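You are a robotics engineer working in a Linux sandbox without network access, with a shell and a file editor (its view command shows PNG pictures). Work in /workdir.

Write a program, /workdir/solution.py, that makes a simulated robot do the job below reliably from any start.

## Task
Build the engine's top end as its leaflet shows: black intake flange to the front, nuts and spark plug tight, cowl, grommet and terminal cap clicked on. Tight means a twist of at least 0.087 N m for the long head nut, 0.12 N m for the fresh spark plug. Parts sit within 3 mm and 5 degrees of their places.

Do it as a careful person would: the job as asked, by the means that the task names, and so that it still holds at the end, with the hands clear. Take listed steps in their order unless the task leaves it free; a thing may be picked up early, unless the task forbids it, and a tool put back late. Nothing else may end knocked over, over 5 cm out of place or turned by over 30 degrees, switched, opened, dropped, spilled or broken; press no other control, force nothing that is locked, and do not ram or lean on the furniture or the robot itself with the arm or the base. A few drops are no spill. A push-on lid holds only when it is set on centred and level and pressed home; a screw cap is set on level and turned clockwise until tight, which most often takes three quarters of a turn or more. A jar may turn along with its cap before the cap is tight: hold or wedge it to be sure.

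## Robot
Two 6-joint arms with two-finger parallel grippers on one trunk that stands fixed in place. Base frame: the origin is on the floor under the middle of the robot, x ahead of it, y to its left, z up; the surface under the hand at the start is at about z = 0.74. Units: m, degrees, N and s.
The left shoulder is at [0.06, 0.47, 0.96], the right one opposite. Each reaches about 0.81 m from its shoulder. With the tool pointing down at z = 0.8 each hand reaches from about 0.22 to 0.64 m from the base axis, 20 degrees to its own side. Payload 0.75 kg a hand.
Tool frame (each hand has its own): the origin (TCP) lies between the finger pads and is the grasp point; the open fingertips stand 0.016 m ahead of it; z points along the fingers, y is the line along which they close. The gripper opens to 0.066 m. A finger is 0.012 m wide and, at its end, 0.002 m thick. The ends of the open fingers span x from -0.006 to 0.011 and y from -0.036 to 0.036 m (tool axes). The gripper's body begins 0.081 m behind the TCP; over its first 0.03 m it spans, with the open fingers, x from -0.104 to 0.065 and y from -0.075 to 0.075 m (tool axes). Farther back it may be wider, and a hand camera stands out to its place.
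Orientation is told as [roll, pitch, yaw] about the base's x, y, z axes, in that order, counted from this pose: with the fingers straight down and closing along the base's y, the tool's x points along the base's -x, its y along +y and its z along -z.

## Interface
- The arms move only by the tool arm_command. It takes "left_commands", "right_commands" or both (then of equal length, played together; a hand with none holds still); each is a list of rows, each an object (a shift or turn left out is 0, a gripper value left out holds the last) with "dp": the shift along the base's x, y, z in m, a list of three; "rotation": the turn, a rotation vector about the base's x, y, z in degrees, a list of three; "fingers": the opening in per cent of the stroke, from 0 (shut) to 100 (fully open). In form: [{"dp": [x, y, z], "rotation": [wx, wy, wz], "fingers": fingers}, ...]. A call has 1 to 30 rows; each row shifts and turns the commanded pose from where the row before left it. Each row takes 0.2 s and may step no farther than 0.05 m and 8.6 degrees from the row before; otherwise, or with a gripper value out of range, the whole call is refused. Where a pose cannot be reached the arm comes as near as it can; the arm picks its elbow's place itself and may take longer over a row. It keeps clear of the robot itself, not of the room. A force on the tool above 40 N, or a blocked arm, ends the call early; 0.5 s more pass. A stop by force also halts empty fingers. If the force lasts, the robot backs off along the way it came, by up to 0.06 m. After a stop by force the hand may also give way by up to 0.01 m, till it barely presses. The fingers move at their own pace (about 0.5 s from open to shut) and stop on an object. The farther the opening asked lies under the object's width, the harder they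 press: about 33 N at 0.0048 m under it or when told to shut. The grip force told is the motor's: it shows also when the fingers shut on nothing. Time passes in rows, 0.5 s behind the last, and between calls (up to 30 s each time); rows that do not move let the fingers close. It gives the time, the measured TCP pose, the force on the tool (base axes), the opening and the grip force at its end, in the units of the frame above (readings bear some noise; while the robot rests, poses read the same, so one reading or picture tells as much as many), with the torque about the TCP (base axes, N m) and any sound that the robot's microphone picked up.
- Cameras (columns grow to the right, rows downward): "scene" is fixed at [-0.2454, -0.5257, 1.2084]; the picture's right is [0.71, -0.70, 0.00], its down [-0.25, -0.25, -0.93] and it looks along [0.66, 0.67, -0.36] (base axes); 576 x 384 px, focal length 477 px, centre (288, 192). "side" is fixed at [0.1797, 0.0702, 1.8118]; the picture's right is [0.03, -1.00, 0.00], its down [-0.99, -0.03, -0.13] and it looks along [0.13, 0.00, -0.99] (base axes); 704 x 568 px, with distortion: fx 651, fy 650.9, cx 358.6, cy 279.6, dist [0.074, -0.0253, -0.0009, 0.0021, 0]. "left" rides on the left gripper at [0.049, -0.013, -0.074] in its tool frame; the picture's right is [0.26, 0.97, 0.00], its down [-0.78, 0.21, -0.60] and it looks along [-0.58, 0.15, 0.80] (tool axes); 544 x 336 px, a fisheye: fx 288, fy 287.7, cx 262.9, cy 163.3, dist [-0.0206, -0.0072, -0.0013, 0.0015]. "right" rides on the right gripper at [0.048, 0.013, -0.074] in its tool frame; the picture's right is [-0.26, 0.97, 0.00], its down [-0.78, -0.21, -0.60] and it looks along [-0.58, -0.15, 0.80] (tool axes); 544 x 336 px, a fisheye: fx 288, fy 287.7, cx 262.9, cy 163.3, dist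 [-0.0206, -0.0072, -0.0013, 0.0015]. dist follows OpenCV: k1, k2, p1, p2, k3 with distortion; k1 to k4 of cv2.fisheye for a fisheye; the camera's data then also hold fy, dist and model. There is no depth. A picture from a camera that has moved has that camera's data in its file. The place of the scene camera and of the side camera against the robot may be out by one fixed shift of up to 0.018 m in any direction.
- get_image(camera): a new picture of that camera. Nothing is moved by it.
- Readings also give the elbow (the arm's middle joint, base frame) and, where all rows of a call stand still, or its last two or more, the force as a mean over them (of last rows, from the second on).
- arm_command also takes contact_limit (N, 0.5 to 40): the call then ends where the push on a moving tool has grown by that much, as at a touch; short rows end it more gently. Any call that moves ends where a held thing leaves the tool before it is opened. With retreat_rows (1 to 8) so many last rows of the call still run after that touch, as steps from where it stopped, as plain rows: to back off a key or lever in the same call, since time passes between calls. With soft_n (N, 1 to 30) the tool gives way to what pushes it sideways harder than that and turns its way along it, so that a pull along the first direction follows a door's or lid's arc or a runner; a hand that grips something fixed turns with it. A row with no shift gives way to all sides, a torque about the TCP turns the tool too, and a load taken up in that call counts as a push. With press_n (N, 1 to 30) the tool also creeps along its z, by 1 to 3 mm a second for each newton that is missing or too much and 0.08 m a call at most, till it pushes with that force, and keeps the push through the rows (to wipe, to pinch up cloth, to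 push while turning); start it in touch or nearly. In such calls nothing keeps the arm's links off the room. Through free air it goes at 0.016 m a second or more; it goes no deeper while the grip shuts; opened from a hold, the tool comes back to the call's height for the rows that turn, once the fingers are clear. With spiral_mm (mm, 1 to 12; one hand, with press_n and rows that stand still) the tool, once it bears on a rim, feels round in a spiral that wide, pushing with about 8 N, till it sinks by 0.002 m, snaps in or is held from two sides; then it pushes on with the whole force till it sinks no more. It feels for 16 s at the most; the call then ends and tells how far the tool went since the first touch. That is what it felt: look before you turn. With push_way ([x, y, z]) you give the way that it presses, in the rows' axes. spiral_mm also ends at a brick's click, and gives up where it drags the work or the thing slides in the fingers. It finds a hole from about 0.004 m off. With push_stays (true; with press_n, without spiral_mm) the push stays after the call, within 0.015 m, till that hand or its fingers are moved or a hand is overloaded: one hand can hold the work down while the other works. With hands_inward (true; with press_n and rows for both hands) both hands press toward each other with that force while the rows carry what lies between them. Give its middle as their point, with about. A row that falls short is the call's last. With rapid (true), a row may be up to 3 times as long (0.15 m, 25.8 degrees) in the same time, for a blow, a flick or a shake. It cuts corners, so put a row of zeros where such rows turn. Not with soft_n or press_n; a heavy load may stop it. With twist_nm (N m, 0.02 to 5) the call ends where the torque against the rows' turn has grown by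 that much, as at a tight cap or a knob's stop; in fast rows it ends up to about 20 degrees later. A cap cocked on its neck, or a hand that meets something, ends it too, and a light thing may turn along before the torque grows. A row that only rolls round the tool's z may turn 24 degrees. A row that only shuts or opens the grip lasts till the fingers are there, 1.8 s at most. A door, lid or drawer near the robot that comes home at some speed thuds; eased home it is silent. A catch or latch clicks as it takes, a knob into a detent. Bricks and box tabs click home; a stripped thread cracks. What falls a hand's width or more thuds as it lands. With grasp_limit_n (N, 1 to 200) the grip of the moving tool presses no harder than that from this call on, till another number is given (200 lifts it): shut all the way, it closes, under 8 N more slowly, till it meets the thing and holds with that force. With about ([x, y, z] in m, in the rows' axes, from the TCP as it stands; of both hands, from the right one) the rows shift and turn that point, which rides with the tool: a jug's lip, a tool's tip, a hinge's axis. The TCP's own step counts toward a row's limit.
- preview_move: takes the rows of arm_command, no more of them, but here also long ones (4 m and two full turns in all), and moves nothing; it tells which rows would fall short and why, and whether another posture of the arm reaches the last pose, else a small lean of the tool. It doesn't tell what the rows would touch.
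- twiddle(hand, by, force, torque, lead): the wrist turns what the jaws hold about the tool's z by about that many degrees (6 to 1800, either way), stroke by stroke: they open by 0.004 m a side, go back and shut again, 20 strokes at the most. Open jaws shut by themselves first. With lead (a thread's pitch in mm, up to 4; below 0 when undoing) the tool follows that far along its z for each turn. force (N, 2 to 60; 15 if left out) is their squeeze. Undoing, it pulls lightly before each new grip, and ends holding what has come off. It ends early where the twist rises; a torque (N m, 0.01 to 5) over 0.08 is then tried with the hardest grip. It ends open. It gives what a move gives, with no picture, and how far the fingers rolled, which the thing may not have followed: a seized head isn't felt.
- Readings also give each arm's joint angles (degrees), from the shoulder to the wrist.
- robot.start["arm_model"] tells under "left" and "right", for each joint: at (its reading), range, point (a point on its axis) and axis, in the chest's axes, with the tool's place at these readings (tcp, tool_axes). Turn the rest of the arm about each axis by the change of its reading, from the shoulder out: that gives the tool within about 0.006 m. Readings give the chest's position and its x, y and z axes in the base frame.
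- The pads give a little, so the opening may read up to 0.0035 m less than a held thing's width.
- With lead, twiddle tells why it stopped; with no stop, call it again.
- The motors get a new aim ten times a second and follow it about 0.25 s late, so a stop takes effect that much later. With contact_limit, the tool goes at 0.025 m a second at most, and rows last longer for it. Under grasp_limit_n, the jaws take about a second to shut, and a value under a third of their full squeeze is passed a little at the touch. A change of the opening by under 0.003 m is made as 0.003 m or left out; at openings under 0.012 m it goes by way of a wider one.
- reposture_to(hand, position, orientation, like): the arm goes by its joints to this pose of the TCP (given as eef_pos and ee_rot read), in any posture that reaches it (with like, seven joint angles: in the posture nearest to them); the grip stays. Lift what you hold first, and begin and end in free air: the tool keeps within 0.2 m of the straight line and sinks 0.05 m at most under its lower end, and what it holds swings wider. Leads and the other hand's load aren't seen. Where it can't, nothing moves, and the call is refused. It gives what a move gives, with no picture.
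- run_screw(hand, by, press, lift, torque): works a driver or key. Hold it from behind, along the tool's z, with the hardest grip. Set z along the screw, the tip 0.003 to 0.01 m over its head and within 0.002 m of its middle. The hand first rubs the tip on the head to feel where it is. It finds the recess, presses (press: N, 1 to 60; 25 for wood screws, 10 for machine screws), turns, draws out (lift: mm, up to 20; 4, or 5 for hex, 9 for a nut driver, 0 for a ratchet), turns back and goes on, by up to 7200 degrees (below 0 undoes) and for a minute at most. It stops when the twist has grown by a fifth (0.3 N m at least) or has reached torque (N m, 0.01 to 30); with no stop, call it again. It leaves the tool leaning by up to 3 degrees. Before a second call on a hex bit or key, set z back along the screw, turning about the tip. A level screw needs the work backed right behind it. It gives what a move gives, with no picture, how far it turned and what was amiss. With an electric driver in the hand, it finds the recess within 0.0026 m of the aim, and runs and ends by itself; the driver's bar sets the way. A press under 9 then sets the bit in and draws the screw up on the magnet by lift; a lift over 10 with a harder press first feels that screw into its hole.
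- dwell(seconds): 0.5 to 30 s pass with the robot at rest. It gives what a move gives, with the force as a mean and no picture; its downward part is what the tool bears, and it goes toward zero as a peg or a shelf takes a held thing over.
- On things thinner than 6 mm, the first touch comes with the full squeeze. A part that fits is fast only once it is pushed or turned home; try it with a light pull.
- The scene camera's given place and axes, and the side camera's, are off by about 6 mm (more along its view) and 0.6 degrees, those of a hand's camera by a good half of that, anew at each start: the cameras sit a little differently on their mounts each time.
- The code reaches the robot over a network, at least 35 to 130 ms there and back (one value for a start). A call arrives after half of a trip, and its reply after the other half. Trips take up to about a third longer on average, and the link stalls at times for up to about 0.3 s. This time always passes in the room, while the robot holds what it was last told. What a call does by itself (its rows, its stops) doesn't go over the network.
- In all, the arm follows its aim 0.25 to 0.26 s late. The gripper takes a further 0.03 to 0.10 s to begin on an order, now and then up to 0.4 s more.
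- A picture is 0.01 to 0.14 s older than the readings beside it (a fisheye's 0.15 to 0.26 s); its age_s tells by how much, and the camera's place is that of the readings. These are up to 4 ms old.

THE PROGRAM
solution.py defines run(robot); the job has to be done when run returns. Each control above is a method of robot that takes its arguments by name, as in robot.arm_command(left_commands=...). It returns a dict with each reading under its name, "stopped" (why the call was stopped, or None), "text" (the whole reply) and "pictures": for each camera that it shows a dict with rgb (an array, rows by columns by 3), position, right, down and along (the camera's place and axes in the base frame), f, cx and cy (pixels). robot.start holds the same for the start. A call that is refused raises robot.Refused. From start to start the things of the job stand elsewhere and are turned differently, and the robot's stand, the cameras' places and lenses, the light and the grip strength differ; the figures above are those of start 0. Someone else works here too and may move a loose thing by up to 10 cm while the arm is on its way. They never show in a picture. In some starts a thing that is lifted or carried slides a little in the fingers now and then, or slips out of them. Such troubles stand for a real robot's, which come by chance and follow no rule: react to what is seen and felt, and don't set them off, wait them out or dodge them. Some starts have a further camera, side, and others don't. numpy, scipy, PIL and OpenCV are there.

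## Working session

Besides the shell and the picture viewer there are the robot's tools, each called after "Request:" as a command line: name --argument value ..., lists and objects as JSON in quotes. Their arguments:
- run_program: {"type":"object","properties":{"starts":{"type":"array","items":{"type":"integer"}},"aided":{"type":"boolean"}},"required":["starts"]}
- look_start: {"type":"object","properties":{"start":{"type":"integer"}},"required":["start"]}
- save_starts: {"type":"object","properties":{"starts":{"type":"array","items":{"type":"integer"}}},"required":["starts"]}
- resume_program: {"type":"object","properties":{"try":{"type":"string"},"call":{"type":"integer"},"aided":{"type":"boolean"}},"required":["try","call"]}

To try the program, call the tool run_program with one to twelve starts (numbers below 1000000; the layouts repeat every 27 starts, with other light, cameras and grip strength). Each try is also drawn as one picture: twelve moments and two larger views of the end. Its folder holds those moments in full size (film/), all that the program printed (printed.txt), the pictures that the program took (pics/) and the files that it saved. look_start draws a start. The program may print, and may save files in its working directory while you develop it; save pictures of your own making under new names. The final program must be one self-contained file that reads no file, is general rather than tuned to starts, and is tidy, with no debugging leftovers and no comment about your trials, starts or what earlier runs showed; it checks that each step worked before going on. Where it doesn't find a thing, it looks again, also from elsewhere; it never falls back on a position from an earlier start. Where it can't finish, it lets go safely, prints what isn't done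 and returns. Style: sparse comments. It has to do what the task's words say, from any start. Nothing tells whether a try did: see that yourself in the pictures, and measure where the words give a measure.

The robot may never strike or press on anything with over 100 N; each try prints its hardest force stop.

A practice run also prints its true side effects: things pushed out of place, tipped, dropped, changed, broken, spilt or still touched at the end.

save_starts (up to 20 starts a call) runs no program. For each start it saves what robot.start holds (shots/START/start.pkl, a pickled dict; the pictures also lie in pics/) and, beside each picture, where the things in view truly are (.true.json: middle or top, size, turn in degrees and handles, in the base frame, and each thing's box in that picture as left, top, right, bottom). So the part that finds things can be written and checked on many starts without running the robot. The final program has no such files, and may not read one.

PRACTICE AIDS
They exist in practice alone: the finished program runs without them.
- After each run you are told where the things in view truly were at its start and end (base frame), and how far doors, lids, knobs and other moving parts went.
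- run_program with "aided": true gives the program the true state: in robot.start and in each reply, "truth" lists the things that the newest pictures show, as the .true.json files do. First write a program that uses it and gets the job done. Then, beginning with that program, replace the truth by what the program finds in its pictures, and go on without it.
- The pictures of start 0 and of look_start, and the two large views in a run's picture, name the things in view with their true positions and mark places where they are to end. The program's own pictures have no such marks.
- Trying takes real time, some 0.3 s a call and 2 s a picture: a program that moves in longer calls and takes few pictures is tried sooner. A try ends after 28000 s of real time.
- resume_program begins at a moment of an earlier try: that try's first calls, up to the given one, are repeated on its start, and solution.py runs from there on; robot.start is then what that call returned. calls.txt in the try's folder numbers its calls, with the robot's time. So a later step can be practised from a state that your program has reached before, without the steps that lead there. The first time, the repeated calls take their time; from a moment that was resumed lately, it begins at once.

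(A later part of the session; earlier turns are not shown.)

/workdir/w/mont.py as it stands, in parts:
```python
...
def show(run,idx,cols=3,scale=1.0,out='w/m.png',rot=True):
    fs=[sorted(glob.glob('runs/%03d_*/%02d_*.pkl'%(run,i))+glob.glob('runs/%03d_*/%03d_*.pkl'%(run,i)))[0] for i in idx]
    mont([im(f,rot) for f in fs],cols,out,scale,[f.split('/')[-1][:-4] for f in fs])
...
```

```bash
cd /workdir; cat w/src/c_parts.py w/src/d_vision.py
```

```text
# ---------------------------------------------------------------- the hand and the engine

LENS_RIM = 1.02
TIP = np.array([1.9, 0.0, 17.9])
WIDE = 66.0


def finger_solids(gap, show=''):
    """Each finger is a wedge under a thick root; its pad leans in toward the tip."""
    out = []
    for s in (1, -1):
        def section(x0, x1, y0, y1):
            return rectangle(x1 - x0, y1 - y0, x=(x0 + x1) / 2, y=s * (gap + y0 + y1) / 2)
        waist = section(-21.7, 17.1, 5.3, 25.2)
        out.append(Solid(waist, TIP[2] - 52, TIP[2], section(-2.9, 6.6, 0.1, 2.8), show=show))
        out.append(Solid(section(-29, 29, 7, 30), TIP[2] - 72, TIP[2] - 52, waist, show=''))
    return out


def finger_lines(gap):
    """The edges of the fingers that their own camera sees."""
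    def pad(x, slope, back):
        return [x + slope * back, gap / 2 + 0.07 + 0.101 * back, TIP[2] - back]

    def flank(back):
        return [6.59 + 0.2026 * back, gap / 2 + 2.79 + 0.431 * back, TIP[2] - back]
    lines = [(pad(-2.86, -0.362, 2), pad(-2.86, -0.362, 58), 22), (flank(2), flank(50), 22),
             (pad(-0.9, 0, 0), pad(4.6, 0, 0), 8), (pad(8, 0, 71.8), pad(19, 0, 71.8), 6),
             (pad(-3.01, 0.2026, 28), pad(-3.01, 0.2026, 58), 10), (pad(7.26, -0.364, 28), pad(7.26, -0.364, 50), 8)]
    return Wires([(np.multiply(a, [1, s, 1]), np.multiply(b, [1, s, 1]), n) for a, b, n in lines for s in (1, -1)])


STUDS = 19.8 * np.array([(1, 1), (-1, 1), (-1, -1), (1, -1)])
DECK, PISTON_TOP, STUD_TOP = 80.5, 108.35, 153.9
CRANK = shift(z=45) @ turn('y', 90)
CRANKCASE = Shape(
    Solid(rectangle(110, 130, x=9.75), 0, 4.7, pitch=4),
    Solid(rectangle(56, 60, 6.3), DECK - 8, DECK, holes=[(0, 0, 18.35)], show='thc'),
    Solid(rectangle(62, 62), 5, DECK - 6, show=''),
    Solid(rectangle(44, 96), 5, 14, show=''),
    rod(16.6, DECK - 8, PISTON_TOP, show='tsc'),
    rod(42, 28, 61, place=CRANK, show=''), rod(18, -44, -28, place=CRANK, show=''), rod(7, -60, -44, place=CRANK, show=''),
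    *[rod(2.45, DECK, STUD_TOP, x=x, y=y, show='ts', pitch=2.5) for x, y in STUDS],
    *[rod(4.8, 4.7, 8.75, x=9.75 + 45.6 * a, y=55.5 * b, pitch=4) for a in (1, -1) for b in (1, -1)])


# ---------------------------------------------------------------- pictures

def sample(image, uv):
    uv = uv.astype(np.float32)
    return cv2.remap(image, uv[..., 0], uv[..., 1], cv2.INTER_CUBIC, borderMode=cv2.BORDER_REPLICATE)


class View:
    """A hand camera's picture, with the frames of the hand and the camera when it was taken."""
    BINS, PAD = 8, 70

    def __init__(self, picture, hand, mount, gap):
        self.rgb = np.ascontiguousarray(picture['rgb'])
        self.focal = np.array([picture['f'], picture.get('fy', picture['f'])])
        self.centre = np.array([picture['cx'], picture['cy']])
        self.bend = np.r_[np.asarray(picture['dist'])[3::-1], 1.0]
        self.size = np.array(self.rgb.shape[1::-1])
        self.hand, self.gap = Frame(hand), gap
        self.camera = Frame(mount, parent=self.hand)
        self.tone = cv2.GaussianBlur(np.sqrt(self.rgb.astype(np.float32) + 8) * 16, (0, 0), 0.6)
        self.clear = self.clear_of_fingers()
        self.edge_maps = None

    @property
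    def eye(self):
        return self.camera.pose[:3, 3]

    def project(self, points):
        X = carry(inverse(self.camera.pose), points)
        r = norm(X[..., :2]) + 1e-9
        angle = np.arctan2(r, X[..., 2])
        return X[..., :2] * (angle * np.polyval(self.bend, np.minimum(angle, 1.4) ** 2) / r)[..., None] * self.focal + self.centre

    def ray(self, uv):
        x = (np.asarray(uv, float) - self.centre) / self.focal
        angle = r = norm(x)[..., None] + 1e-9
        for _ in range(5):
            angle = r / np.polyval(self.bend, angle ** 2)
        return np.concatenate([x / r * np.sin(angle), np.cos(angle)], -1) @ self.camera.pose[:3, :3].T

    def on_level(self, uv, z):
        way = self.ray(uv)
        return self.eye + way * (z - self.eye[2]) / np.minimum(way[..., 2:], -1e-3)

    def clear_of_fingers(self):
        mask = np.zeros(self.size[::-1], np.uint8)
        for solid in finger_solids(self.gap):
            a, b = solid.corners[:, None], solid.corners[None]
            points = np.concatenate([(a + t * (b - a)).reshape(-1, 3) for t in (0, 0.25, 0.5)])
            uv = self.project(carry(self.hand.pose, points))
            cv2.fillConvexPoly(mask, cv2.convexHull(np.round(uv).astype(np.int32)), 1)
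        mask = cv2.dilate(mask, np.ones((5, 5), np.uint8))
        v, u = np.indices(mask.shape)
        mask[norm((np.stack([u, v], -1) - self.centre) / self.focal) > LENS_RIM] = 1
        mask[:3] = mask[-3:] = mask[:, :3] = mask[:, -3:] = 1
        return mask == 0

    def shows(self, uv):
        i = np.clip(np.round(uv).astype(int), 0, self.size - 1)
        return self.clear[i[..., 1], i[..., 0]]

    def outline(self, body, blockers=()):
        """The body's edge points that this camera should see, as rows of point and tangent in the body's frame."""
        T = body.pose
        edges = body.shape.edges[body.shape.facing(carry(inverse(T), self.eye))]
        edges = edges[self.shows(self.project(carry(T, edges[:, :3])))]
        for other in [body] + [b for b in blockers if b is not body]:
            back = inverse(other.pose)
            edges = edges[~other.shape.hides(carry(back @ T, edges[:, :3]), carry(back, self.eye))]
        return edges[:, :6]

    def across(self, T, edges):
        """World points, their pixels, the edges' normals in the picture and the pixel shift along these per mm."""
        P, tangent = carry(T, edges[:, :3]), edges[:, 3:6] @ T[:3, :3].T
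        side = unit(np.cross(P - self.eye, tangent))
        uv, ahead, aside = self.project(np.stack([P, P + 0.1 * tangent, P + 0.1 * side]))
        normal = unit(ahead - uv)[:, ::-1] * [1, -1]
        return P, uv, normal, side * ((aside - uv) * normal).sum(1)[:, None] / 0.1

    def find_edges(self, uv, normal, reach):
        """Distance along each normal to the likeliest edge, and how much that edge counts."""
        steps = np.arange(-reach - 1, reach + 1.01, 0.5)
        line = uv[:, None] + steps[:, None] * normal[:, None]
        tangent = (normal[:, ::-1] * [1, -1])[:, None]
        a, b, c = (sample(self.tone, line + k * tangent) for k in (-1, 0, 1))
        mean = (a + b + c) / 3
        G = norm(mean[:, 2:] - mean[:, :-2])
        straight = G[:, 1:-1] > 0.9 * norm(c - a)[:, 2:-2]
        peak = (G[:, 1:-1] >= G[:, 2:]) & (G[:, 1:-1] >= G[:, :-2]) & straight
        merit = peak * np.sqrt(G[:, 1:-1]) * np.exp(-0.5 * (steps[2:-2] / (0.8 * reach)) ** 2)
        rows, i = np.arange(len(uv)), merit.argmax(1) + 1
        before, top, after = G[rows, i - 1], G[rows, i], G[rows, i + 1]
        distance = steps[i + 1] + np.clip(0.25 * (before - after) / (before - 2 * top + after - 1e-9), -0.5, 0.5)
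        return distance, (merit.max(1) > 0) * np.clip((top - 3) / 10, 0, 1)

    def maps(self):
        """For each edge direction, how near every pixel is to such an edge."""
        if self.edge_maps is None:
            gx, gy = cv2.Sobel(self.tone, -1, 1, 0) / 8, cv2.Sobel(self.tone, -1, 0, 1) / 8
            xx, yy, xy = (gx * gx).sum(2), (gy * gy).sum(2), (gx * gy).sum(2)
            strength, angle = np.sqrt(xx + yy), 0.5 * np.arctan2(2 * xy, xx - yy)
            v, u = np.indices(strength.shape)
            here, step = np.stack([u, v], -1), np.stack([np.cos(angle), np.sin(angle)], -1)
            ridge = (strength >= sample(strength, here + step)) & (strength >= sample(strength, here - step))
            edge = ridge * np.clip((strength - 2.5) / 7, 0, 1) * self.clear
            maps = []
            for k in range(self.BINS):
                match = edge * np.clip(3 * np.cos(2 * angle - 2 * np.pi * k / self.BINS) - 1.6, 0, 1)
                spread = cv2.GaussianBlur(cv2.dilate(match.astype(np.float32), np.ones((2, 2), np.uint8), anchor=(0, 0)), (0, 0), 0.9)
                maps.append(np.pad(np.where(self.clear, spread, 0.15), self.PAD, constant_values=0.15))
            self.edge_maps = np.array(maps, np.float32)
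        return self.edge_maps

    def slide(self, T, edges, reach):
        """Slides an outline over the picture. Gives the best match and the pixels that its middle goes from and to."""
        edges = edges[::len(edges) // 250 + 1]
        _, uv, normal, _ = self.across(T, edges)
        k = np.round(np.arctan2(normal[:, 1], normal[:, 0]) / np.pi * self.BINS).astype(int) % self.BINS
        reach = int(min(reach, self.PAD))
        at = np.clip(np.floor(uv).astype(int), 0, self.size - 1) + self.PAD - reach
        windows = np.lib.stride_tricks.sliding_window_view(self.maps(), (2 * reach + 1,) * 2, (1, 2))
        score = windows[k, at[:, 1], at[:, 0]].mean(0)
        v, u = np.unravel_index(score.argmax(), score.shape)
        return score[v, u], uv.mean(0), uv.mean(0) + [u - reach, v - reach]


def refine(pairs, free, blockers=(), reaches=(4, 3, 2, 1.5, 1.5)):
    """Moves the free frames till, for each pair of a view and a body, the body's edges lie on the picture's.

    free maps a frame to (expected pose, spread of its six nudges). Gives the share of each body's edge
    points that each view confirms, with their number, and the information that the pictures hold.
    """
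    frames = list(free)
    bodies = list(dict.fromkeys([body for _, body in pairs] + list(blockers)))
    support = {}
    for step, reach in enumerate(reaches):
        if step % 2 == 0:
            outlines = {(view, body): view.outline(body, bodies) for view, body in pairs}
        H, g = np.zeros((6 * len(frames),) * 2), np.zeros(6 * len(frames))
        for (view, body), edges in outlines.items():
            support[view, body] = 0.0, len(edges)
            if len(edges) < 4:
                continue
            P, uv, normal, slope = view.across(body.pose, edges)
            distance, trust = view.find_edges(uv, normal, reach)
            J = np.zeros((len(P), len(g)))
            for i, frame in enumerate(frames):
                sign = (frame in body.chain()) - (frame in view.camera.chain())
                if sign:
                    axes = frame.parent.pose[:3, :3] if frame.parent else np.eye(3)
                    J[:, 6 * i:6 * i + 6] = sign * np.c_[np.radians(np.cross(P - frame.pose[:3, 3], slope)) @ axes, slope @ axes]
            weight = trust / (1 + (distance / (0.3 * reach)) ** 2) / (0.4 * reach) ** 2
            H += J.T @ (J * weight[:, None])
            g += J.T @ (weight * distance)
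            support[view, body] = np.mean((trust > 0.15) & (np.abs(distance) < 0.8)), len(edges)
        if frames:
            prior = np.concatenate([np.asarray(free[f][1], float) ** -2 for f in frames])
            drift = np.concatenate([offset(f.local, free[f][0]) for f in frames])
            d = np.linalg.solve(H + np.diag(prior), g - prior * drift)
            for i, frame in enumerate(frames):
                frame.local = nudged(frame.local, d[6 * i:6 * i + 6])
    return support, H


def spread(degrees, mm):
    return np.r_[np.broadcast_to(degrees, 3), np.broadcast_to(mm, 3)]


def share(support):
    shares, counts = np.array(list(support.values())).T
    return shares @ counts / max(counts.sum(), 1)
```

```bash
cd /workdir; cat w/src/e_arm.py w/src/h_start.py
```

```text
# ---------------------------------------------------------------- the arms

class Calibration:
    """Takes joint readings to the true pose of the fingers, learned from pictures of the engine."""
    SPREAD = np.r_[0.3, 0.3, 4, 60, 60, 4, 0.01, 3, 3, 3, 3, 3, 0.02, 0.15, 0.15, 0.8, 0.8, 0.02, 0.3, 0.3, 0.3, 0.6, 0.6, 0.6]

    def __init__(self, shoulder):
        self.shoulder, self.values, self.sights = shoulder, np.zeros(24), []

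    def terms(self, values):
        return nudged(self.shoulder, values[:6]), values[6:12], values[12:18], nudged(np.eye(4), values[18:])

    def hand(self, q, values=None, torques=None):
        base, zero, flex, tool = self.terms(self.values if values is None else values)
        return base @ links(q + zero + flex * (weight_torques(q) if torques is None else torques))[2] @ tool

    def joints(self, T):
        base, zero, flex, tool = self.terms(self.values)
        q = joints_for(inverse(base) @ T @ inverse(tool)) - zero
        return q - flex * weight_torques(q)

    def learn(self, q, T, information):
        slack = np.linalg.inv(information + np.diag(spread(10, 50.0) ** -2)) + np.diag(spread(0.1, 0.4) ** 2)
        self.sights.append((q, T, np.linalg.inv(np.linalg.cholesky(slack))))
        Q, seen, weights = map(np.array, zip(*self.sights))
        torques = weight_torques(Q)

        def misfit(values):
            miss = np.einsum('nij,nj->ni', weights, offset(seen, self.hand(Q, values, torques)))
            miss *= (1 + (miss ** 2).sum(1, keepdims=True) / 40) ** -0.25
            return np.r_[miss.ravel(), values / self.SPREAD]
        self.values = least_squares(misfit, self.values, x_scale=self.SPREAD, max_nfev=12).x


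class Arm:
    """One arm. Its joints trail their command by a sag and a band of friction, which every move allows for."""

    def __init__(self, rig, side):
        self.rig, self.side = rig, side
        self.shoulder = shift(60, 470 if side == 'left' else -470, 960)
        self.calibration = Calibration(shift(-500, 0, -740) @ self.shoulder)
        self.mount = inverse(self.shoulder @ links(self.q)[2]) @ camera_pose(rig.robot.start['pictures'][side])
        self.command, self.bias, self.held = self.q, np.zeros((2, 6)), None

    def reading(self, name):
        return np.array(self.rig.reply[f'{self.side}_{name}'], float)

    @property
    def q(self):
        T = np.eye(4)
        T[:3, :3] = Rotation.from_euler('xyz', self.reading('ee_rot'), degrees=True).as_matrix()
        return joints_for(inverse(self.shoulder) @ shift(*self.reading('eef_pos') * 1000) @ T @ DOWN)

    @property
    def hand(self):
        return self.calibration.hand(self.q)

    @property
    def gap(self):
        return float(self.reading('finger_gap')) * 1000

    @property
    def base(self):
        return self.calibration.terms(self.calibration.values)[0]

    def reset(self, q):
        """Goes to these joints by an absolute order, so that the commanded pose is known."""
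        T = self.shoulder @ links(q)[2]
        like = np.insert(q * ([-1, 1, 1, -1, 1, -1] if self.side == 'left' else 1), 2, 0)
        self.rig.call('reposture_to', hand=self.side, position=list(T[:3, 3] / 1000), like=list(like),
                      orientation=list(Rotation.from_matrix((T @ DOWN)[:3, :3]).as_euler('xyz', degrees=True)))
        self.command = np.array(q, float)

    def send(self, commands, gap=None, **options):
        """Plays joint commands as rows. False where the robot stopped early."""
        steps = []
        for q in commands:
            last = steps[-1] if steps else self.command
            d = offset(links(q)[2], links(last)[2])
            count = int(max(norm(d[:3]) / 7.5, norm(d[3:]) / 42, np.abs(q - last).max() / 9)) + 1
            steps += [last + (q - last) * (i + 1) / count for i in range(count)]
        while steps:
            part, steps = steps[:30], steps[30:]
            poses = links([self.command] + part)[2]
            rows = [dict(dp=list(d[3:] / 1000), rotation=list(d[:3])) for d in offset(poses[1:], poses[:-1])]
            if gap is not None:
                rows[0]['fingers'] = float(np.clip(gap / WIDE * 100, 0, 100))
            reply = self.rig.call('arm_command', **{self.side + '_commands': rows}, **options)
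            self.command = part[-1]
            if reply['stopped'] or 'short' in reply['text']:
                self.command = self.q
                return False
        return True

    def lag(self, q, way):
        load = weight_torques(q)
        sag = np.array([0, 0.17 + 0.13 * load[1], 0.45, 0.9 * load[3], 0.15, 0])
        band = np.array([0.11, 0.21 + 0.08 * load[1], 0.4, 0.18, 0.2, 0.1])
        return sag - way * band + np.where(way > 0, self.bias[0], self.bias[1])

    def follow(self, path, **options):
        """Moves the joints themselves through these readings."""
        last, command, commands = self.q, self.command, []
        for q in path:
            moves = np.abs(q - last) > 0.04
            command = np.where(moves, q - self.lag(q, np.sign(q - last)), command)
            last = np.where(moves, q, last)
            commands.append(command)
        return self.send(commands, **options)

    def arc(self, q, start=None, pace=1.0):
        """Joint readings from start to q, evenly by the joints."""
        start = self.q if start is None else start
        poses = links(np.linspace(start, q, 9))[2]
        d = offset(poses[1:], poses[:-1])
        count = int(max(norm(d[:, :3]).sum() / 6.5, norm(d[:, 3:]).sum() / 28, np.abs(q - start).max() / 8) / pace) + 1
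        return np.linspace(start, q, count + 1)[1:]

    def line(self, T, start=None, step=8.0):
        """Joint readings that take the hand straight to T."""
        start = self.hand if start is None else start
        d = offset(T, start)
        count = int(max(norm(d[3:]) / step, norm(d[:3]) / 5)) + 1
        return self.calibration.joints(np.array([nudged(start, d * (i + 1) / count) for i in range(count)]))

    def steer(self, T, step=8.0, **options):
        path = self.line(T, step=step)
        if joint_margin(path).min() < -6:
            raise Trouble(f'the {self.side} arm cannot reach that far')
        return self.follow(path, **options)

    def settle(self, q):
        """One small correction toward these readings, learning what the lag model misses."""
        before = self.q
        self.follow([q])
        miss, moved = self.q - q, np.abs(self.q - before) > 0.04
        for row, way in enumerate((1, -1)):
            asked = (q - before) * way > 0.04
            self.bias[row] += asked * np.where(moved, 0.4, 0.8) * np.clip(miss, -0.5, 0.5)

    def fingers(self, gap, force=None):
        options = {} if force is None else dict(grasp_limit_n=force)
        self.send([self.command] * 2, gap=gap, **options)

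    def look(self):
        picture = self.rig.call('get_image', camera=self.side)['pictures'][self.side]
        view = View(picture, self.hand, self.mount, self.gap)
        view.arm, view.q = self, self.q
        return view


def camera_pose(picture):
    T = shift(*np.array(picture['position']) * 1000)
    T[:3, :3] = Rotation.from_matrix(np.c_[picture['right'], picture['down'], picture['along']]).as_matrix()
    return T


class Rig:
    def __init__(self, robot):
        self.robot, self.reply = robot, dict(robot.start)
        self.left, self.right = self.arms = Arm(self, 'left'), Arm(self, 'right')

    def call(self, name, **arguments):
        reply = getattr(self.robot, name)(**arguments)
        self.reply.update({k: v for k, v in reply.items() if k != 'pictures'})
        return reply

    def other(self, arm):
        return self.right if arm is self.left else self.left


# ---------------------------------------------------------------- getting to know the arms

def tool_pose(point, azimuth, tilt, roll=0.0):
    """The tool at a point, leaning by tilt from straight down so that it points along the azimuth."""
    return shift(*point) @ turn('z', azimuth) @ turn('y', -np.asarray(tilt)) @ turn('z', roll) @ DOWN


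def fit_fingers(arm):
    """Finds where the camera truly sits against the fingers."""
    views = []
    for gap in WIDE, 34:
        arm.fingers(gap)
        views.append(arm.look())
    arm.fingers(WIDE)
    hand = Frame(np.eye(4))
    camera, pairs = Frame(arm.mount, parent=hand), []
    for view in views:
        view.camera = camera
        view.clear[3:-3, 3:-3] = True
        pairs.append((view, Frame(np.eye(4), finger_lines(view.gap), hand)))
    best, expected = (0.0, arm.mount), {camera: (arm.mount, spread(1.0, 4.0))}
    for guess in np.r_[np.zeros((1, 3)), 4 * np.eye(3), -4 * np.eye(3)]:
        camera.local = shift(*guess) @ arm.mount
        support, _ = refine(pairs, expected, reaches=(24, 18, 14, 10, 8, 6, 4, 3, 2, 1.5, 1.5))
        best = max(best, (share(support), camera.local), key=lambda b: b[0])
        if best[0] > 0.85:
            break
    if best[0] > 0.7:
        arm.mount = best[1]
    return best[0] > 0.7


def fit_view(view, bodies, blockers=(), reach=6, turns=(0,)):
    """Corrects the hand's pose in a view by things whose places are known. Gives the support and the information."""
    start, best = view.hand.local, None
    edges = np.concatenate([np.c_[carry(b.pose, e[:, :3]), e[:, 3:] @ b.pose[:3, :3].T]
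                            for b in bodies for e in [view.outline(b, list(bodies) + list(blockers))]])
    if len(edges) < 30:
        return 0.0, np.zeros((6, 6))
    middle, eye = edges[:, :3].mean(0), view.eye

    def swung(T, rotation):
        return shift(*eye) @ nudged(np.eye(4), np.r_[rotation, 0, 0, 0]) @ shift(*-eye) @ T
    for angle in turns:
        view.hand.local = swung(start, unit(middle - eye) * angle)
        score, here, there = view.slide(np.eye(4), edges, reach)
        if best is None or score > best[0]:
            best = score, swung(view.hand.local, np.degrees(np.cross(view.ray(there), view.ray(here))))
    view.hand.local = best[1]
    loose = spread(reach / 8, reach / 3)
    reaches = (8, 6, 5) * (reach > 20) + (4, 3, 2, 1.5, 1.5)
    support, information = refine([(view, b) for b in bodies], {view.hand: (start, loose)}, blockers, reaches)
    return share(support), information


def spot_plate(view):
    """The middle of the blue plate on the table, or None."""
    r, g, b = np.moveaxis(cv2.blur(view.rgb, (3, 3)).astype(float) + 5, -1, 0)
    blue = ((b > 1.45 * r) & (b > 1.08 * g) & view.clear).astype(np.uint8)
    count, labels = cv2.connectedComponents(cv2.dilate(blue, np.ones((15, 15), np.uint8)))
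    for k in np.argsort(-np.bincount(labels[blue > 0], minlength=count))[:3]:
        uv = np.argwhere((labels == k) & (blue > 0))[:, ::-1]
        if len(uv) > 400:
            middle, size, _ = cv2.minAreaRect(view.on_level(uv, 5)[:, :2].astype(np.float32))
            if 85 < min(size) and max(size) < 165:
                return np.array(middle)
    return None


def find_engine(arm, engine):
    s = 1 if arm.side == 'left' else -1
    for x, y, z in (330, 50, 1050), (400, -30, 1060), (330, 150, 1080), (440, 80, 1080), (280, 0, 1020):
        q = joints_for(inverse(arm.shoulder) @ tool_pose((x, s * y, z), -s * 10, 3))
        arm.follow(arm.arc(q))
        view = arm.look()
        middle = spot_plate(view)
        if middle is None:
            continue
        moved = shift(*[9.75, 0] - middle)
        view.hand.local = moved @ view.hand.local
        support, information = fit_view(view, [engine], reach=30, turns=np.arange(-12, 13, 3))
        if support > 0.55:
            arm.calibration = Calibration(moved @ arm.calibration.shoulder)
            arm.calibration.learn(view.q, view.hand.local, information)
            return True
    return False


def camera_poses(arm, target, distances, elevations, azimuths, rolls):
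    """Hand poses whose camera has the target just clear of the fingertips, and the numbers that made each."""
    grid = np.stack(np.meshgrid(distances, elevations, azimuths, rolls, indexing='ij'), -1).reshape(-1, 4)
    way = unit(TIP + [16, 0, 14] - arm.mount[:3, 3])
    aim = np.eye(4)
    aim[:3, :3] = np.array([np.cross([0, 1, 0], way), np.cross(way, np.cross([0, 1, 0], way)), way])
    aim[:3, :3] = unit(aim[:3, :3])
    back = np.zeros((len(grid), 4, 4)) + np.eye(4)
    back[:, 2, 3] = -grid[:, 0]
    return tool_pose(target, grid[:, 2], 90 - grid[:, 1], grid[:, 3]) @ back @ aim @ shift(*-arm.mount[:3, 3]), grid


def calibrate(arm, engine):
    outward = heading(-arm.base[:3, 3])
    for distance, elevation, azimuth, roll in ((300, 55, 0, 0), (260, 65, 30, 0), (260, 60, -30, 0), (240, 75, 0, 60), (240, 75, 0, -60),
                                               (230, 45, 20, 20), (230, 40, -25, -20), (210, 55, 45, 0), (300, 35, 0, 0),
                                               (210, 55, -45, 0), (190, 50, 0, 0)):
        poses, grid = camera_poses(arm, (0, 0, 85), distance + np.array([0, 30, 60]), elevation + np.arange(-24, 25, 6),
                                   outward + azimuth + np.arange(-20, 21, 10), [roll])
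        Q = arm.calibration.joints(poses)
        cost = norm((grid - [distance, elevation, outward + azimuth, roll]) / [3, 1, 1, 1])
        cost[(joint_margin(Q) < 4) | (poses[:, 2, 3] < STUD_TOP + 45)] = np.inf
        if np.isfinite(cost.min()):
            arm.follow(arm.arc(Q[cost.argmin()]))
            view = arm.look()
            early = len(arm.calibration.sights) < 6
            support, information = fit_view(view, [engine], reach=40 if early else 12, turns=np.arange(-6, 7, 3) if early else (0,))
            if support > 0.6:
                arm.calibration.learn(view.q, view.hand.local, information)
    return len(arm.calibration.sights) >= 7
```

```bash
cd /workdir; cat w/devhook.py w/dev.py w/mont.py w/tr.py w/x2.py
```

```text
# ================================================================ DEV
import pickle, time, sys, os, traceback
np.set_printoptions(precision=2, suppress=True, linewidth=200)
DEV = dict(calls=0, n=0, views=[], t0=time.time())
_call, _look = Rig.call, Arm.look
def log(*a): print('[%d|%d]' % (DEV['calls'], DEV['n']), *a, flush=True)
def call(self, name, **k):
    r = _call(self, name, **k); DEV['calls'] += 1
    if name != 'get_image' and (r.get('stopped') or 'short' in r.get('text', '')):
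        log('STOP', name, r.get('stopped'), [l[:300] for l in r['text'].split('\n') if 'short' in l or 'note' in l.lower()])
    if name == 'get_image': DEV['pic'] = list(r['pictures'].values())[0]; DEV['truth'] = r.get('truth')
    return r
def look(self):
    v = _look(self); v.n = DEV['n']
    p = {k: x for k, x in DEV['pic'].items() if k != 'rgb'}
    cv2.imwrite('v%04d.png' % v.n, v.rgb[:, :, ::-1])
    extra = DEV['snap']() if 'snap' in DEV else {}
    pickle.dump(dict(pic=p, side=self.side, q=v.q, hand=v.hand.local, mount=self.mount, gap=v.gap, truth=DEV['truth'], call=DEV['calls'],
                     other=self.rig.other(self).hand, other_gap=self.rig.other(self).gap, **extra), open('v%04d.pkl' % v.n, 'wb'))
    DEV['n'] += 1
    return v
Rig.call, Arm.look = call, look
import glob,pickle,sys,os,time
sys.path.insert(0,'/workdir/w')
for f in sorted(glob.glob('/workdir/w/src/[a-y]_*.py')): exec(compile(open(f).read(),f,'exec'))
from mont import mont
np.set_printoptions(precision=2,suppress=True,linewidth=200)
def rpy_pose(p,rpy):
    T=np.eye(4); T[:3,:3]=Rotation.from_euler('xyz',rpy,degrees=True).as_matrix(); T=T@DOWN; T[:3,3]=np.array(p)*1e3; return T
def cam_pose(p):
    T=np.eye(4); T[:3,:3]=Rotation.from_matrix(np.c_[p['right'],p['down'],p['along']]).as_matrix(); T[:3,3]=np.array(p['position'])*1e3; return T
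def old(run,i,start='*'):
    f=sorted(glob.glob('/workdir/runs/%03d_start%s/%02d_*.pkl'%(run,start,i)))[0]; r=pickle.load(open(f,'rb')); h=list(r['pictures'])[0]; p=r['pictures'][h]
    T=rpy_pose(r[h+'_eef_pos'],r[h+'_ee_rot']); v=View(p,T,inverse(T)@cam_pose(p),r[h+'_finger_gap']*1e3); v.r=r; v.h=h; v.read=T; v.p=p; v.name='%d_%d'%(run,i); return v
def drawv(v,bodies,size=500,blockers=(),pad=15,gamma=1.,box=None,dots=True):
    U=[];C=[]
    for b in bodies:
        e=v.outline(b,list(bodies)+list(blockers))
        if len(e):
            P,uv,n,_=v.across(b.pose,e); d,t=v.find_edges(uv,n,1.5); U.append(uv); C.append((t>.15)&(abs(d)<.8))
    if not U: U=[np.array([[0,0],[543,335.]])]; C=[np.zeros(2,bool)]
    uv=np.concatenate(U); ok=np.concatenate(C); c=uv if box is None else v.project(box)
    x0,y0=np.clip(c.min(0)-pad,0,[500,290]).astype(int); x1,y1=np.clip(c.max(0)+pad,[x0+20,y0+20],[544,336]).astype(int)
    s=size/max(x1-x0,y1-y0); a=v.rgb[y0:y1,x0:x1,::-1]
    if gamma!=1: a=((a/255.)**gamma*255).astype(np.uint8)
    a=cv2.resize(a,None,fx=s,fy=s,interpolation=cv2.INTER_CUBIC)
    if dots:
      for p,k in zip(uv,ok): cv2.circle(a,tuple(int(x) for x in ((p-[x0,y0]+.5)*s-.5)*16),18,(0,255,0) if k else (255,0,255),-1,cv2.LINE_AA,4)
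    return np.ascontiguousarray(a[::-1,::-1])
def fitshape(make,par,names,pairs,free,reaches=(4,3,2,2,1.5,1.5),blockers=lambda v:(),pri=3.):
    """pairs: (view, body); make(par,view)->Shape"""
    frames=list(free); nf=len(names); p0=dict(par)
    for reach in reaches:
        N=nf+6*len(frames); H=np.zeros((N,N)); g=np.zeros(N); cache={}; res=[]
        for v,b in pairs:
            key=v.gap if getattr(make,'gap',0) else 0
            if key not in cache:
                s0=make(par,v); D=[]
                for n in names:
                    for eps in (1e-3,-1e-3):
                        s1=make({**par,n:par[n]+eps},v)
                        if s1.edges.shape==s0.edges.shape and abs(s1.edges[:,:3]-s0.edges[:,:3]).max()<.3: break
                    D.append((s1.edges[:,:3]-s0.edges[:,:3])/eps)
                s0.edges=np.c_[s0.edges,np.arange(len(s0.edges))]; cache[key]=s0,np.array(D).reshape(nf,len(s0.edges),3)
            s0,D=cache[key]; b.shape=s0; T=b.pose
            e=s0.edges[s0.facing(carry(inverse(T),v.eye))]; e=e[v.shows(v.project(carry(T,e[:,:3])))]
            for o in [b]+list(blockers(v)):
                k=inverse(o.pose); e=e[~o.shape.hides(carry(k@T,e[:,:3]),carry(k,v.eye))]
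            if len(e)<4: continue
            P,uv,n,sl=v.across(T,e); d,t=v.find_edges(uv,n,reach); J=np.zeros((len(P),N)); i=e[:,-1].astype(int)
            J[:,:nf]=((D[:,i]@T[:3,:3].T)*sl).sum(2).T
            for k,f in enumerate(frames):
                sg=(f in b.chain())-(f in v.camera.chain())
                if sg:
                    A=f.parent.pose[:3,:3] if f.parent else np.eye(3); J[:,nf+6*k:nf+6*k+6]=sg*np.c_[np.radians(np.cross(P-f.pose[:3,3],sl))@A,sl@A]
            w=t/(1+(d/(.3*reach))**2)/(.4*reach)**2; c=np.flatnonzero(abs(J).sum(0)); H[np.ix_(c,c)]+=J[:,c].T@(J[:,c]*w[:,None]); g+=J.T@(w*d); res.append(abs(d[t>.3])); v.sup=np.mean((t>.15)&(abs(d)<.8))
        pr=np.concatenate([np.full(nf,pri**-2.)]+[np.asarray(free[f][1],float)**-2 for f in frames]); dr=np.concatenate([[par[n]-p0[n] for n in names]]+[offset(f.local,free[f][0]) for f in frames])
        x=np.linalg.solve(H+np.diag(pr),g-pr*dr)
        for i,n in enumerate(names): par[n]+=x[i]
        for k,f in enumerate(frames): f.local=nudged(f.local,x[nf+6*k:nf+6*k+6])
    C=np.linalg.inv(H+np.diag(pr))
    print(' '.join('%s=%.2f(%.2f)'%(n,par[n],C[i,i]**.5) for i,n in enumerate(names)),'| med %.3f'%np.median(np.concatenate(res)),'sup %.2f'%np.mean([v.sup for v,b in pairs if hasattr(v,'sup')]))
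import sys, cv2, numpy as np
def mont(files, cols, out, scale=1.0, labels=None):
    ims=[cv2.imread(f) if isinstance(f,str) else f for f in files]
    ims=[cv2.resize(i,None,fx=scale,fy=scale,interpolation=cv2.INTER_AREA if scale<1 else cv2.INTER_CUBIC) for i in ims]
    h=max(i.shape[0] for i in ims); w=max(i.shape[1] for i in ims)
    rows=(len(ims)+cols-1)//cols
    M=np.zeros((rows*h,cols*w,3),np.uint8)
    for k,i in enumerate(ims):
        r,c=divmod(k,cols)
        M[r*h:r*h+i.shape[0],c*w:c*w+i.shape[1]]=i
        if labels: cv2.putText(M,str(labels[k]),(c*w+4,r*h+16),cv2.FONT_HERSHEY_SIMPLEX,0.55,(0,255,255),2)
    cv2.imwrite(out,M)
import pickle,glob
def ld(f):
    r=pickle.load(open(f,'rb')); c=list(r['pictures'])[0]
    return r,c,r['pictures'][c]
def im(f,rot=True):
    r,c,p=ld(f); a=np.ascontiguousarray(p['rgb'][:,:,::-1])
    return np.ascontiguousarray(a[::-1,::-1]) if rot and c in('left','right') else a
def show(run,idx,cols=3,scale=1.0,out='w/m.png',rot=True):
    fs=[sorted(glob.glob('runs/%03d_*/%02d_*.pkl'%(run,i))+glob.glob('runs/%03d_*/%03d_*.pkl'%(run,i)))[0] for i in idx]
    mont([im(f,rot) for f in fs],cols,out,scale,[f.split('/')[-1][:-4] for f in fs])
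def crops(run,idx,box,cols=4,scale=2.0,out='w/m.png'):
    fs=[sorted(glob.glob('runs/%03d_*/%02d_*.pkl'%(run,i))+glob.glob('runs/%03d_*/%03d_*.pkl'%(run,i)))[0] for i in idx]
    ims=[]
    for f in fs:
        a=im(f); x0,y0,x1,y1=box
        if ld(f)[1]=='right': x0,x1=x0-40,x1-40
        ims.append(a[y0:y1,x0:x1])
    mont(ims,cols,out,scale,[f.split('/')[-1][:-4] for f in fs])
import json,glob,os
def truth(i):
    T={}
    for c in ['side','scene','left','right']:
        f='shots/%d/pics/000_%s.true.json'%(i,c)
        if not os.path.exists(f): continue
        for t in json.load(open(f))['things']:
            T[(t['name'],tuple(t['centre']))]=t
    return sorted(T.values(),key=lambda t:t['name'])
def park(arm):
    s=1 if arm.side=='left' else -1
    return joints_for(inverse(arm.shoulder)@tool_pose((330,s*330,1040),-s*25,3))
def run(robot):
    rig=Rig(robot); out={}
    for arm in rig.arms: arm.reset(park(arm))
    for arm in rig.arms:
        s=1 if arm.side=='left' else -1
        T=inverse(arm.shoulder)@tool_pose((490,s*0,960),-s*48,35); q0=joints_for(T); arm.follow(arm.arc(q0))
        def P(): return offset(links(arm.q)[2],T)
        def loc(L):
            L=np.array(L); R=turn('z',q0[0])[:3,:3]; return np.c_[L[:,3:]@R,L[:,:3]@R]
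        J=np.eye(6)
        for name,n,rows in (('j1 1row',1,1),('j1 4rows',1,4),('j1 12rows',1,12)):
            arm.follow([q0-J[1]*2]); arm.follow(np.linspace(q0-J[1]*2,q0,3)[1:]); c=arm.command.copy(); A=[];B=[]
            for i in range(7):
                arm.send(np.linspace(c,c-J[1]*3,3)[1:]); arm.send(np.linspace(c-J[1]*3,c-J[1]*.7,3)[1:]); A.append(P())
                arm.send(np.linspace(c-J[1]*.7,c,rows+1)[1:]); B.append(P())
            A,B=loc(A),loc(B); log(arm.side,name,'hover sd',A.std(0),'step mean',(B-A).mean(0),'sd',(B-A).std(0)); out[arm.side,name]=A,B
        for name,rows in (('line 2',2),('line 8',8)):
            A=[];B=[]
            for i in range(7):
                Z=lambda zs:joints_for(np.array([shift(z=z)@T for z in zs]))
                arm.follow(Z([10,20])); arm.follow(Z([15,10,7])); A.append(P()); arm.follow(Z(np.linspace(7,0,rows+1)[1:])); B.append(P())
            A,B=loc(A),loc(B); log(arm.side,name,'hover',A.mean(0),A.std(0),'end',B.mean(0),B.std(0),'step sd',(B-A).std(0)); out[arm.side,name]=A,B
        c=arm.command.copy(); A=[]
        for i in range(16): arm.send([c+J[0]*.04*i]); A.append(P())
        log('j0 sweep'); print(loc(A).T)
        c=arm.command.copy(); A=[]
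        for i in range(16): arm.send([c+J[1]*.1*i]); A.append(P())
        log('j1 sweep'); print(loc(A).T)
        arm.follow(arm.arc(park(arm)))
```

```bash
cd /workdir; cat w/x1.py; cat w/g5.py | head -30; ls runs; ls runs/008_start0 | head -30; cat shots/0/pics/000_side.true.json | python -m json.tool | head -80
```

```text
_fv=fit_view
def fit_view(view,*a,**k):
    s=view.hand.local.copy(); r=_fv(view,*a,**k)
    if DEV.get('v',1): log('fit %.2f'%r[0],offset(view.hand.local,s))
    return r
def park(arm):
    s=1 if arm.side=='left' else -1
    return joints_for(inverse(arm.shoulder)@tool_pose((330,s*330,1040),-s*25,3))
def run(robot):
    rig=Rig(robot); engine=Frame(np.eye(4),CRANKCASE)
    for arm in rig.arms: arm.reset(park(arm))
    for arm in rig.arms:
        m=arm.mount; log(arm.side,fit_fingers(arm),offset(arm.mount,m))
        log(find_engine(arm,engine)); log(calibrate(arm,engine),arm.calibration.values)
        DEV['v']=0
        az=heading(-arm.base[:3,3]); T=tool_pose((0,0,185),az,30); q=arm.calibration.joints(T); arm.follow(arm.arc(q)); L=[]
        def rec(tag,pic=True):
            e=offset(arm.hand,T); x=np.zeros(6)
            if pic:
                v=arm.look(); s,_=fit_view(v,[engine]); x=offset(v.hand.local,arm.hand)
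            L.append((tag,arm.q,arm.command,e,x,q))
        for i in range(4): rig.call('dwell',seconds=.5); rec('dwell',i<2)
        for i in range(4): arm.send([arm.command]); rec('zero',i<2)
        rs=np.random.RandomState(0); T0=T
        for k in range(5):
            T=shift(*rs.uniform(-3,3,3))@T0; q=arm.calibration.joints(T)
            for i in range(6): arm.settle(q); rec('settle',i%2)
        pickle.dump(L,open(arm.side+'.pkl','wb'))
        arm.steer(shift(z=60)@arm.hand); arm.follow(arm.arc(park(arm))); DEV['v']=1
    log('time',time.time()-DEV['t0'])
import sys; sys.path.insert(0,'w')
from tr import truth
import numpy as np, cv2
LAY={0:(0,0),1:(0,0),3:(0,0),21:(0,0),5:(0,-50),6:(0,-50),23:(0,-50),15:(0,50),26:(0,50),11:(0,100),8:(50,0),10:(50,0),12:(50,0),13:(50,0),19:(50,0),25:(50,0),4:(50,-50),16:(50,-50),18:(50,-50),22:(50,-50),9:(50,-100),24:(50,100),20:(100,0),2:(100,-50),7:(100,-100),14:(100,50),17:(150,0)}
if __name__=='__main__':
    a=np.full((900,1700,3),255,np.uint8); col={'base gasket':(0,160,0),'cylinder barrel':(0,0,0),'copper head gasket':(0,100,200),'cylinder head':(150,150,150),'head washer':(255,0,0),'long head nut':(0,200,220),'fresh spark plug':(200,0,200),'red cowl':(0,0,255),'cowl grommet':(90,50,0),'terminal cap':(0,140,255)}
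    f=lambda x,y:(int(950-y*1.8),int(450-x*1.8))
    for k in range(-400,600,100): cv2.line(a,f(k,-600),f(k,600),(220,)*3); cv2.line(a,f(-600,k),f(600,k),(220,)*3)
    cv2.rectangle(a,f(-45,-65),f(65,65),(200,100,0),2)
    for s in range(27):
        T=truth(s); miss=16-len(T)
        for t in T:
            p=np.array(t['centre'])*1e3-[440+LAY[s][0],30+LAY[s][1],740]; c=col[t['name']]
            cv2.circle(a,f(*p[:2]),5,c,-1 if t.get('tilt',0)<10 else 1); cv2.putText(a,str(s),(f(*p[:2])[0]+5,f(*p[:2])[1]),0,.35,c)
            if t['name'] in('base gasket','copper head gasket','cylinder barrel','cylinder head','red cowl','cowl grommet') and t.get('tilt',0)>3: print(s,t['name'],t['tilt'],p)
    cv2.imwrite('w/m.png',a); print(T[0])
003_start5
004_start0
005_start0
006_start0
007_start0
008_start0
008_start26
008_start5
009_start0
009_start26
009_start5
010_start0
011_start0
011_start17
012_start0
00_eng.pkl
01_eng.pkl
02_eng.pkl
03_eng.pkl
04_eng.pkl
05_eng.pkl
06_eng.pkl
07_eng.pkl
08_eng.pkl
09_eng.pkl
10_eng.pkl
11_eng.pkl
12_eng.pkl
13_eng.pkl
14_eng.pkl
15_eng.pkl
16_eng.pkl
17_eng.pkl
18_eng.pkl
19_eng.pkl
20_eng.pkl
21_eng.pkl
22_eng.pkl
23_eng.pkl
24_eng.pkl
25_eng.pkl
26_eng.pkl
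27_eng.pkl
28_eng.pkl
29_eng.pkl
{
    "time_s": 0.0,
    "things": [
        {
            "name": "base gasket",
            "centre": [
                0.305,
                0.3,
                0.756
            ],
            "size": [
                0.06,
                0.056,
                0.002
            ],
            "yaw": -90.0,
            "tilt": 0,
            "foot_top_z": [
                0.755,
                0.756
            ],
            "box": [
                196,
                261,
                235,
                296
            ]
        },
        {
            "name": "cylinder barrel",
            "centre": [
                0.309,
                0.404,
                0.764
            ],
            "size": [
                0.064,
                0.064,
                0.048
            ],
            "yaw": -166.0,
            "tilt": 0,
            "foot_top_z": [
                0.74,
                0.788
            ],
            "box": [
                131,
                255,
                177,
                297
            ]
        },
        {
            "name": "copper head gasket",
            "centre": [
                0.304,
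                0.21,
                0.756
            ],
            "size": [
                0.054,
                0.054,
                0.001
            ],
            "yaw": -88.0,
            "tilt": 0,
            "foot_top_z": [
                0.755,
                0.756
            ],
            "box": [
                254,
                263,
                287,
                297
            ]
        },
        {
            "name": "cylinder head",
```

View /workdir/start0/pics/000_scene.png

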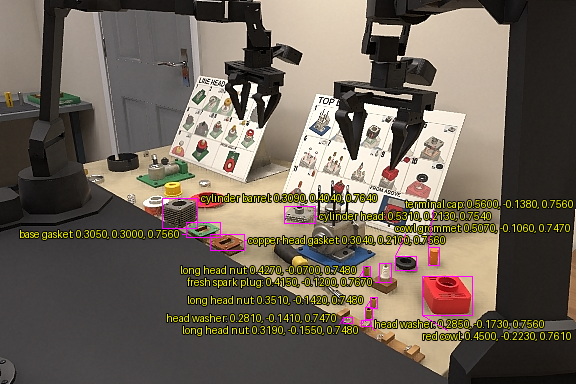

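```bash
cd /workdir; python -c "
import sys; sys.path.insert(0,'w')
from mont import *
show(7,[0,1,2,3,4,5,6,20,21,22,23,24],cols=3,scale=1.0,out='w/m.png')
show(7,[59,60,61,62,63,64,65,66,67,68],cols=3,scale=1.0,out='w/m1.png')
"; ls runs/007_start0 | head -80 | tr '\n' ' '
```

```text
00_barrel.pkl 01_barrel.pkl 02_barrel.pkl 03_barrel.pkl 04_barrel.pkl 05_barrel.pkl 06_barrel.pkl 07_gask.pkl 08_gask.pkl 09_gask.pkl 10_gask.pkl 11_gask.pkl 12_gask.pkl 13_cop.pkl 14_cop.pkl 15_cop.pkl 16_cop.pkl 17_cop.pkl 18_cop.pkl 19_cop.pkl 20_head.pkl 21_head.pkl 22_head.pkl 23_head.pkl 24_head.pkl 25_head.pkl 26_head.pkl 27_cowl.pkl 28_cowl.pkl 29_cowl.pkl 30_cowl.pkl 31_cowl.pkl 32_grom.pkl 33_grom.pkl 34_grom.pkl 35_grom.pkl 36_grom.pkl 37_cap.pkl 38_cap.pkl 39_cap.pkl 40_cap.pkl 41_cap.pkl 42_plug.pkl 43_plug.pkl 44_plug.pkl 45_plug.pkl 46_plug.pkl 47_nut.pkl 48_nut.pkl 49_nut.pkl 50_nut.pkl 51_wash.pkl 52_wash.pkl 53_wash.pkl 54_wash.pkl 55_wash.pkl 56_wash.pkl 57_wash.pkl 58_wash.pkl 59_eng.pkl 60_eng.pkl 61_eng.pkl 62_eng.pkl 63_eng.pkl 64_eng.pkl 65_eng.pkl 66_leaf.pkl 67_leaf.pkl 68_eng.pkl 69_sc.pkl 70_sd.pkl calls.txt film film.png pics printed.txt solution.py 
```

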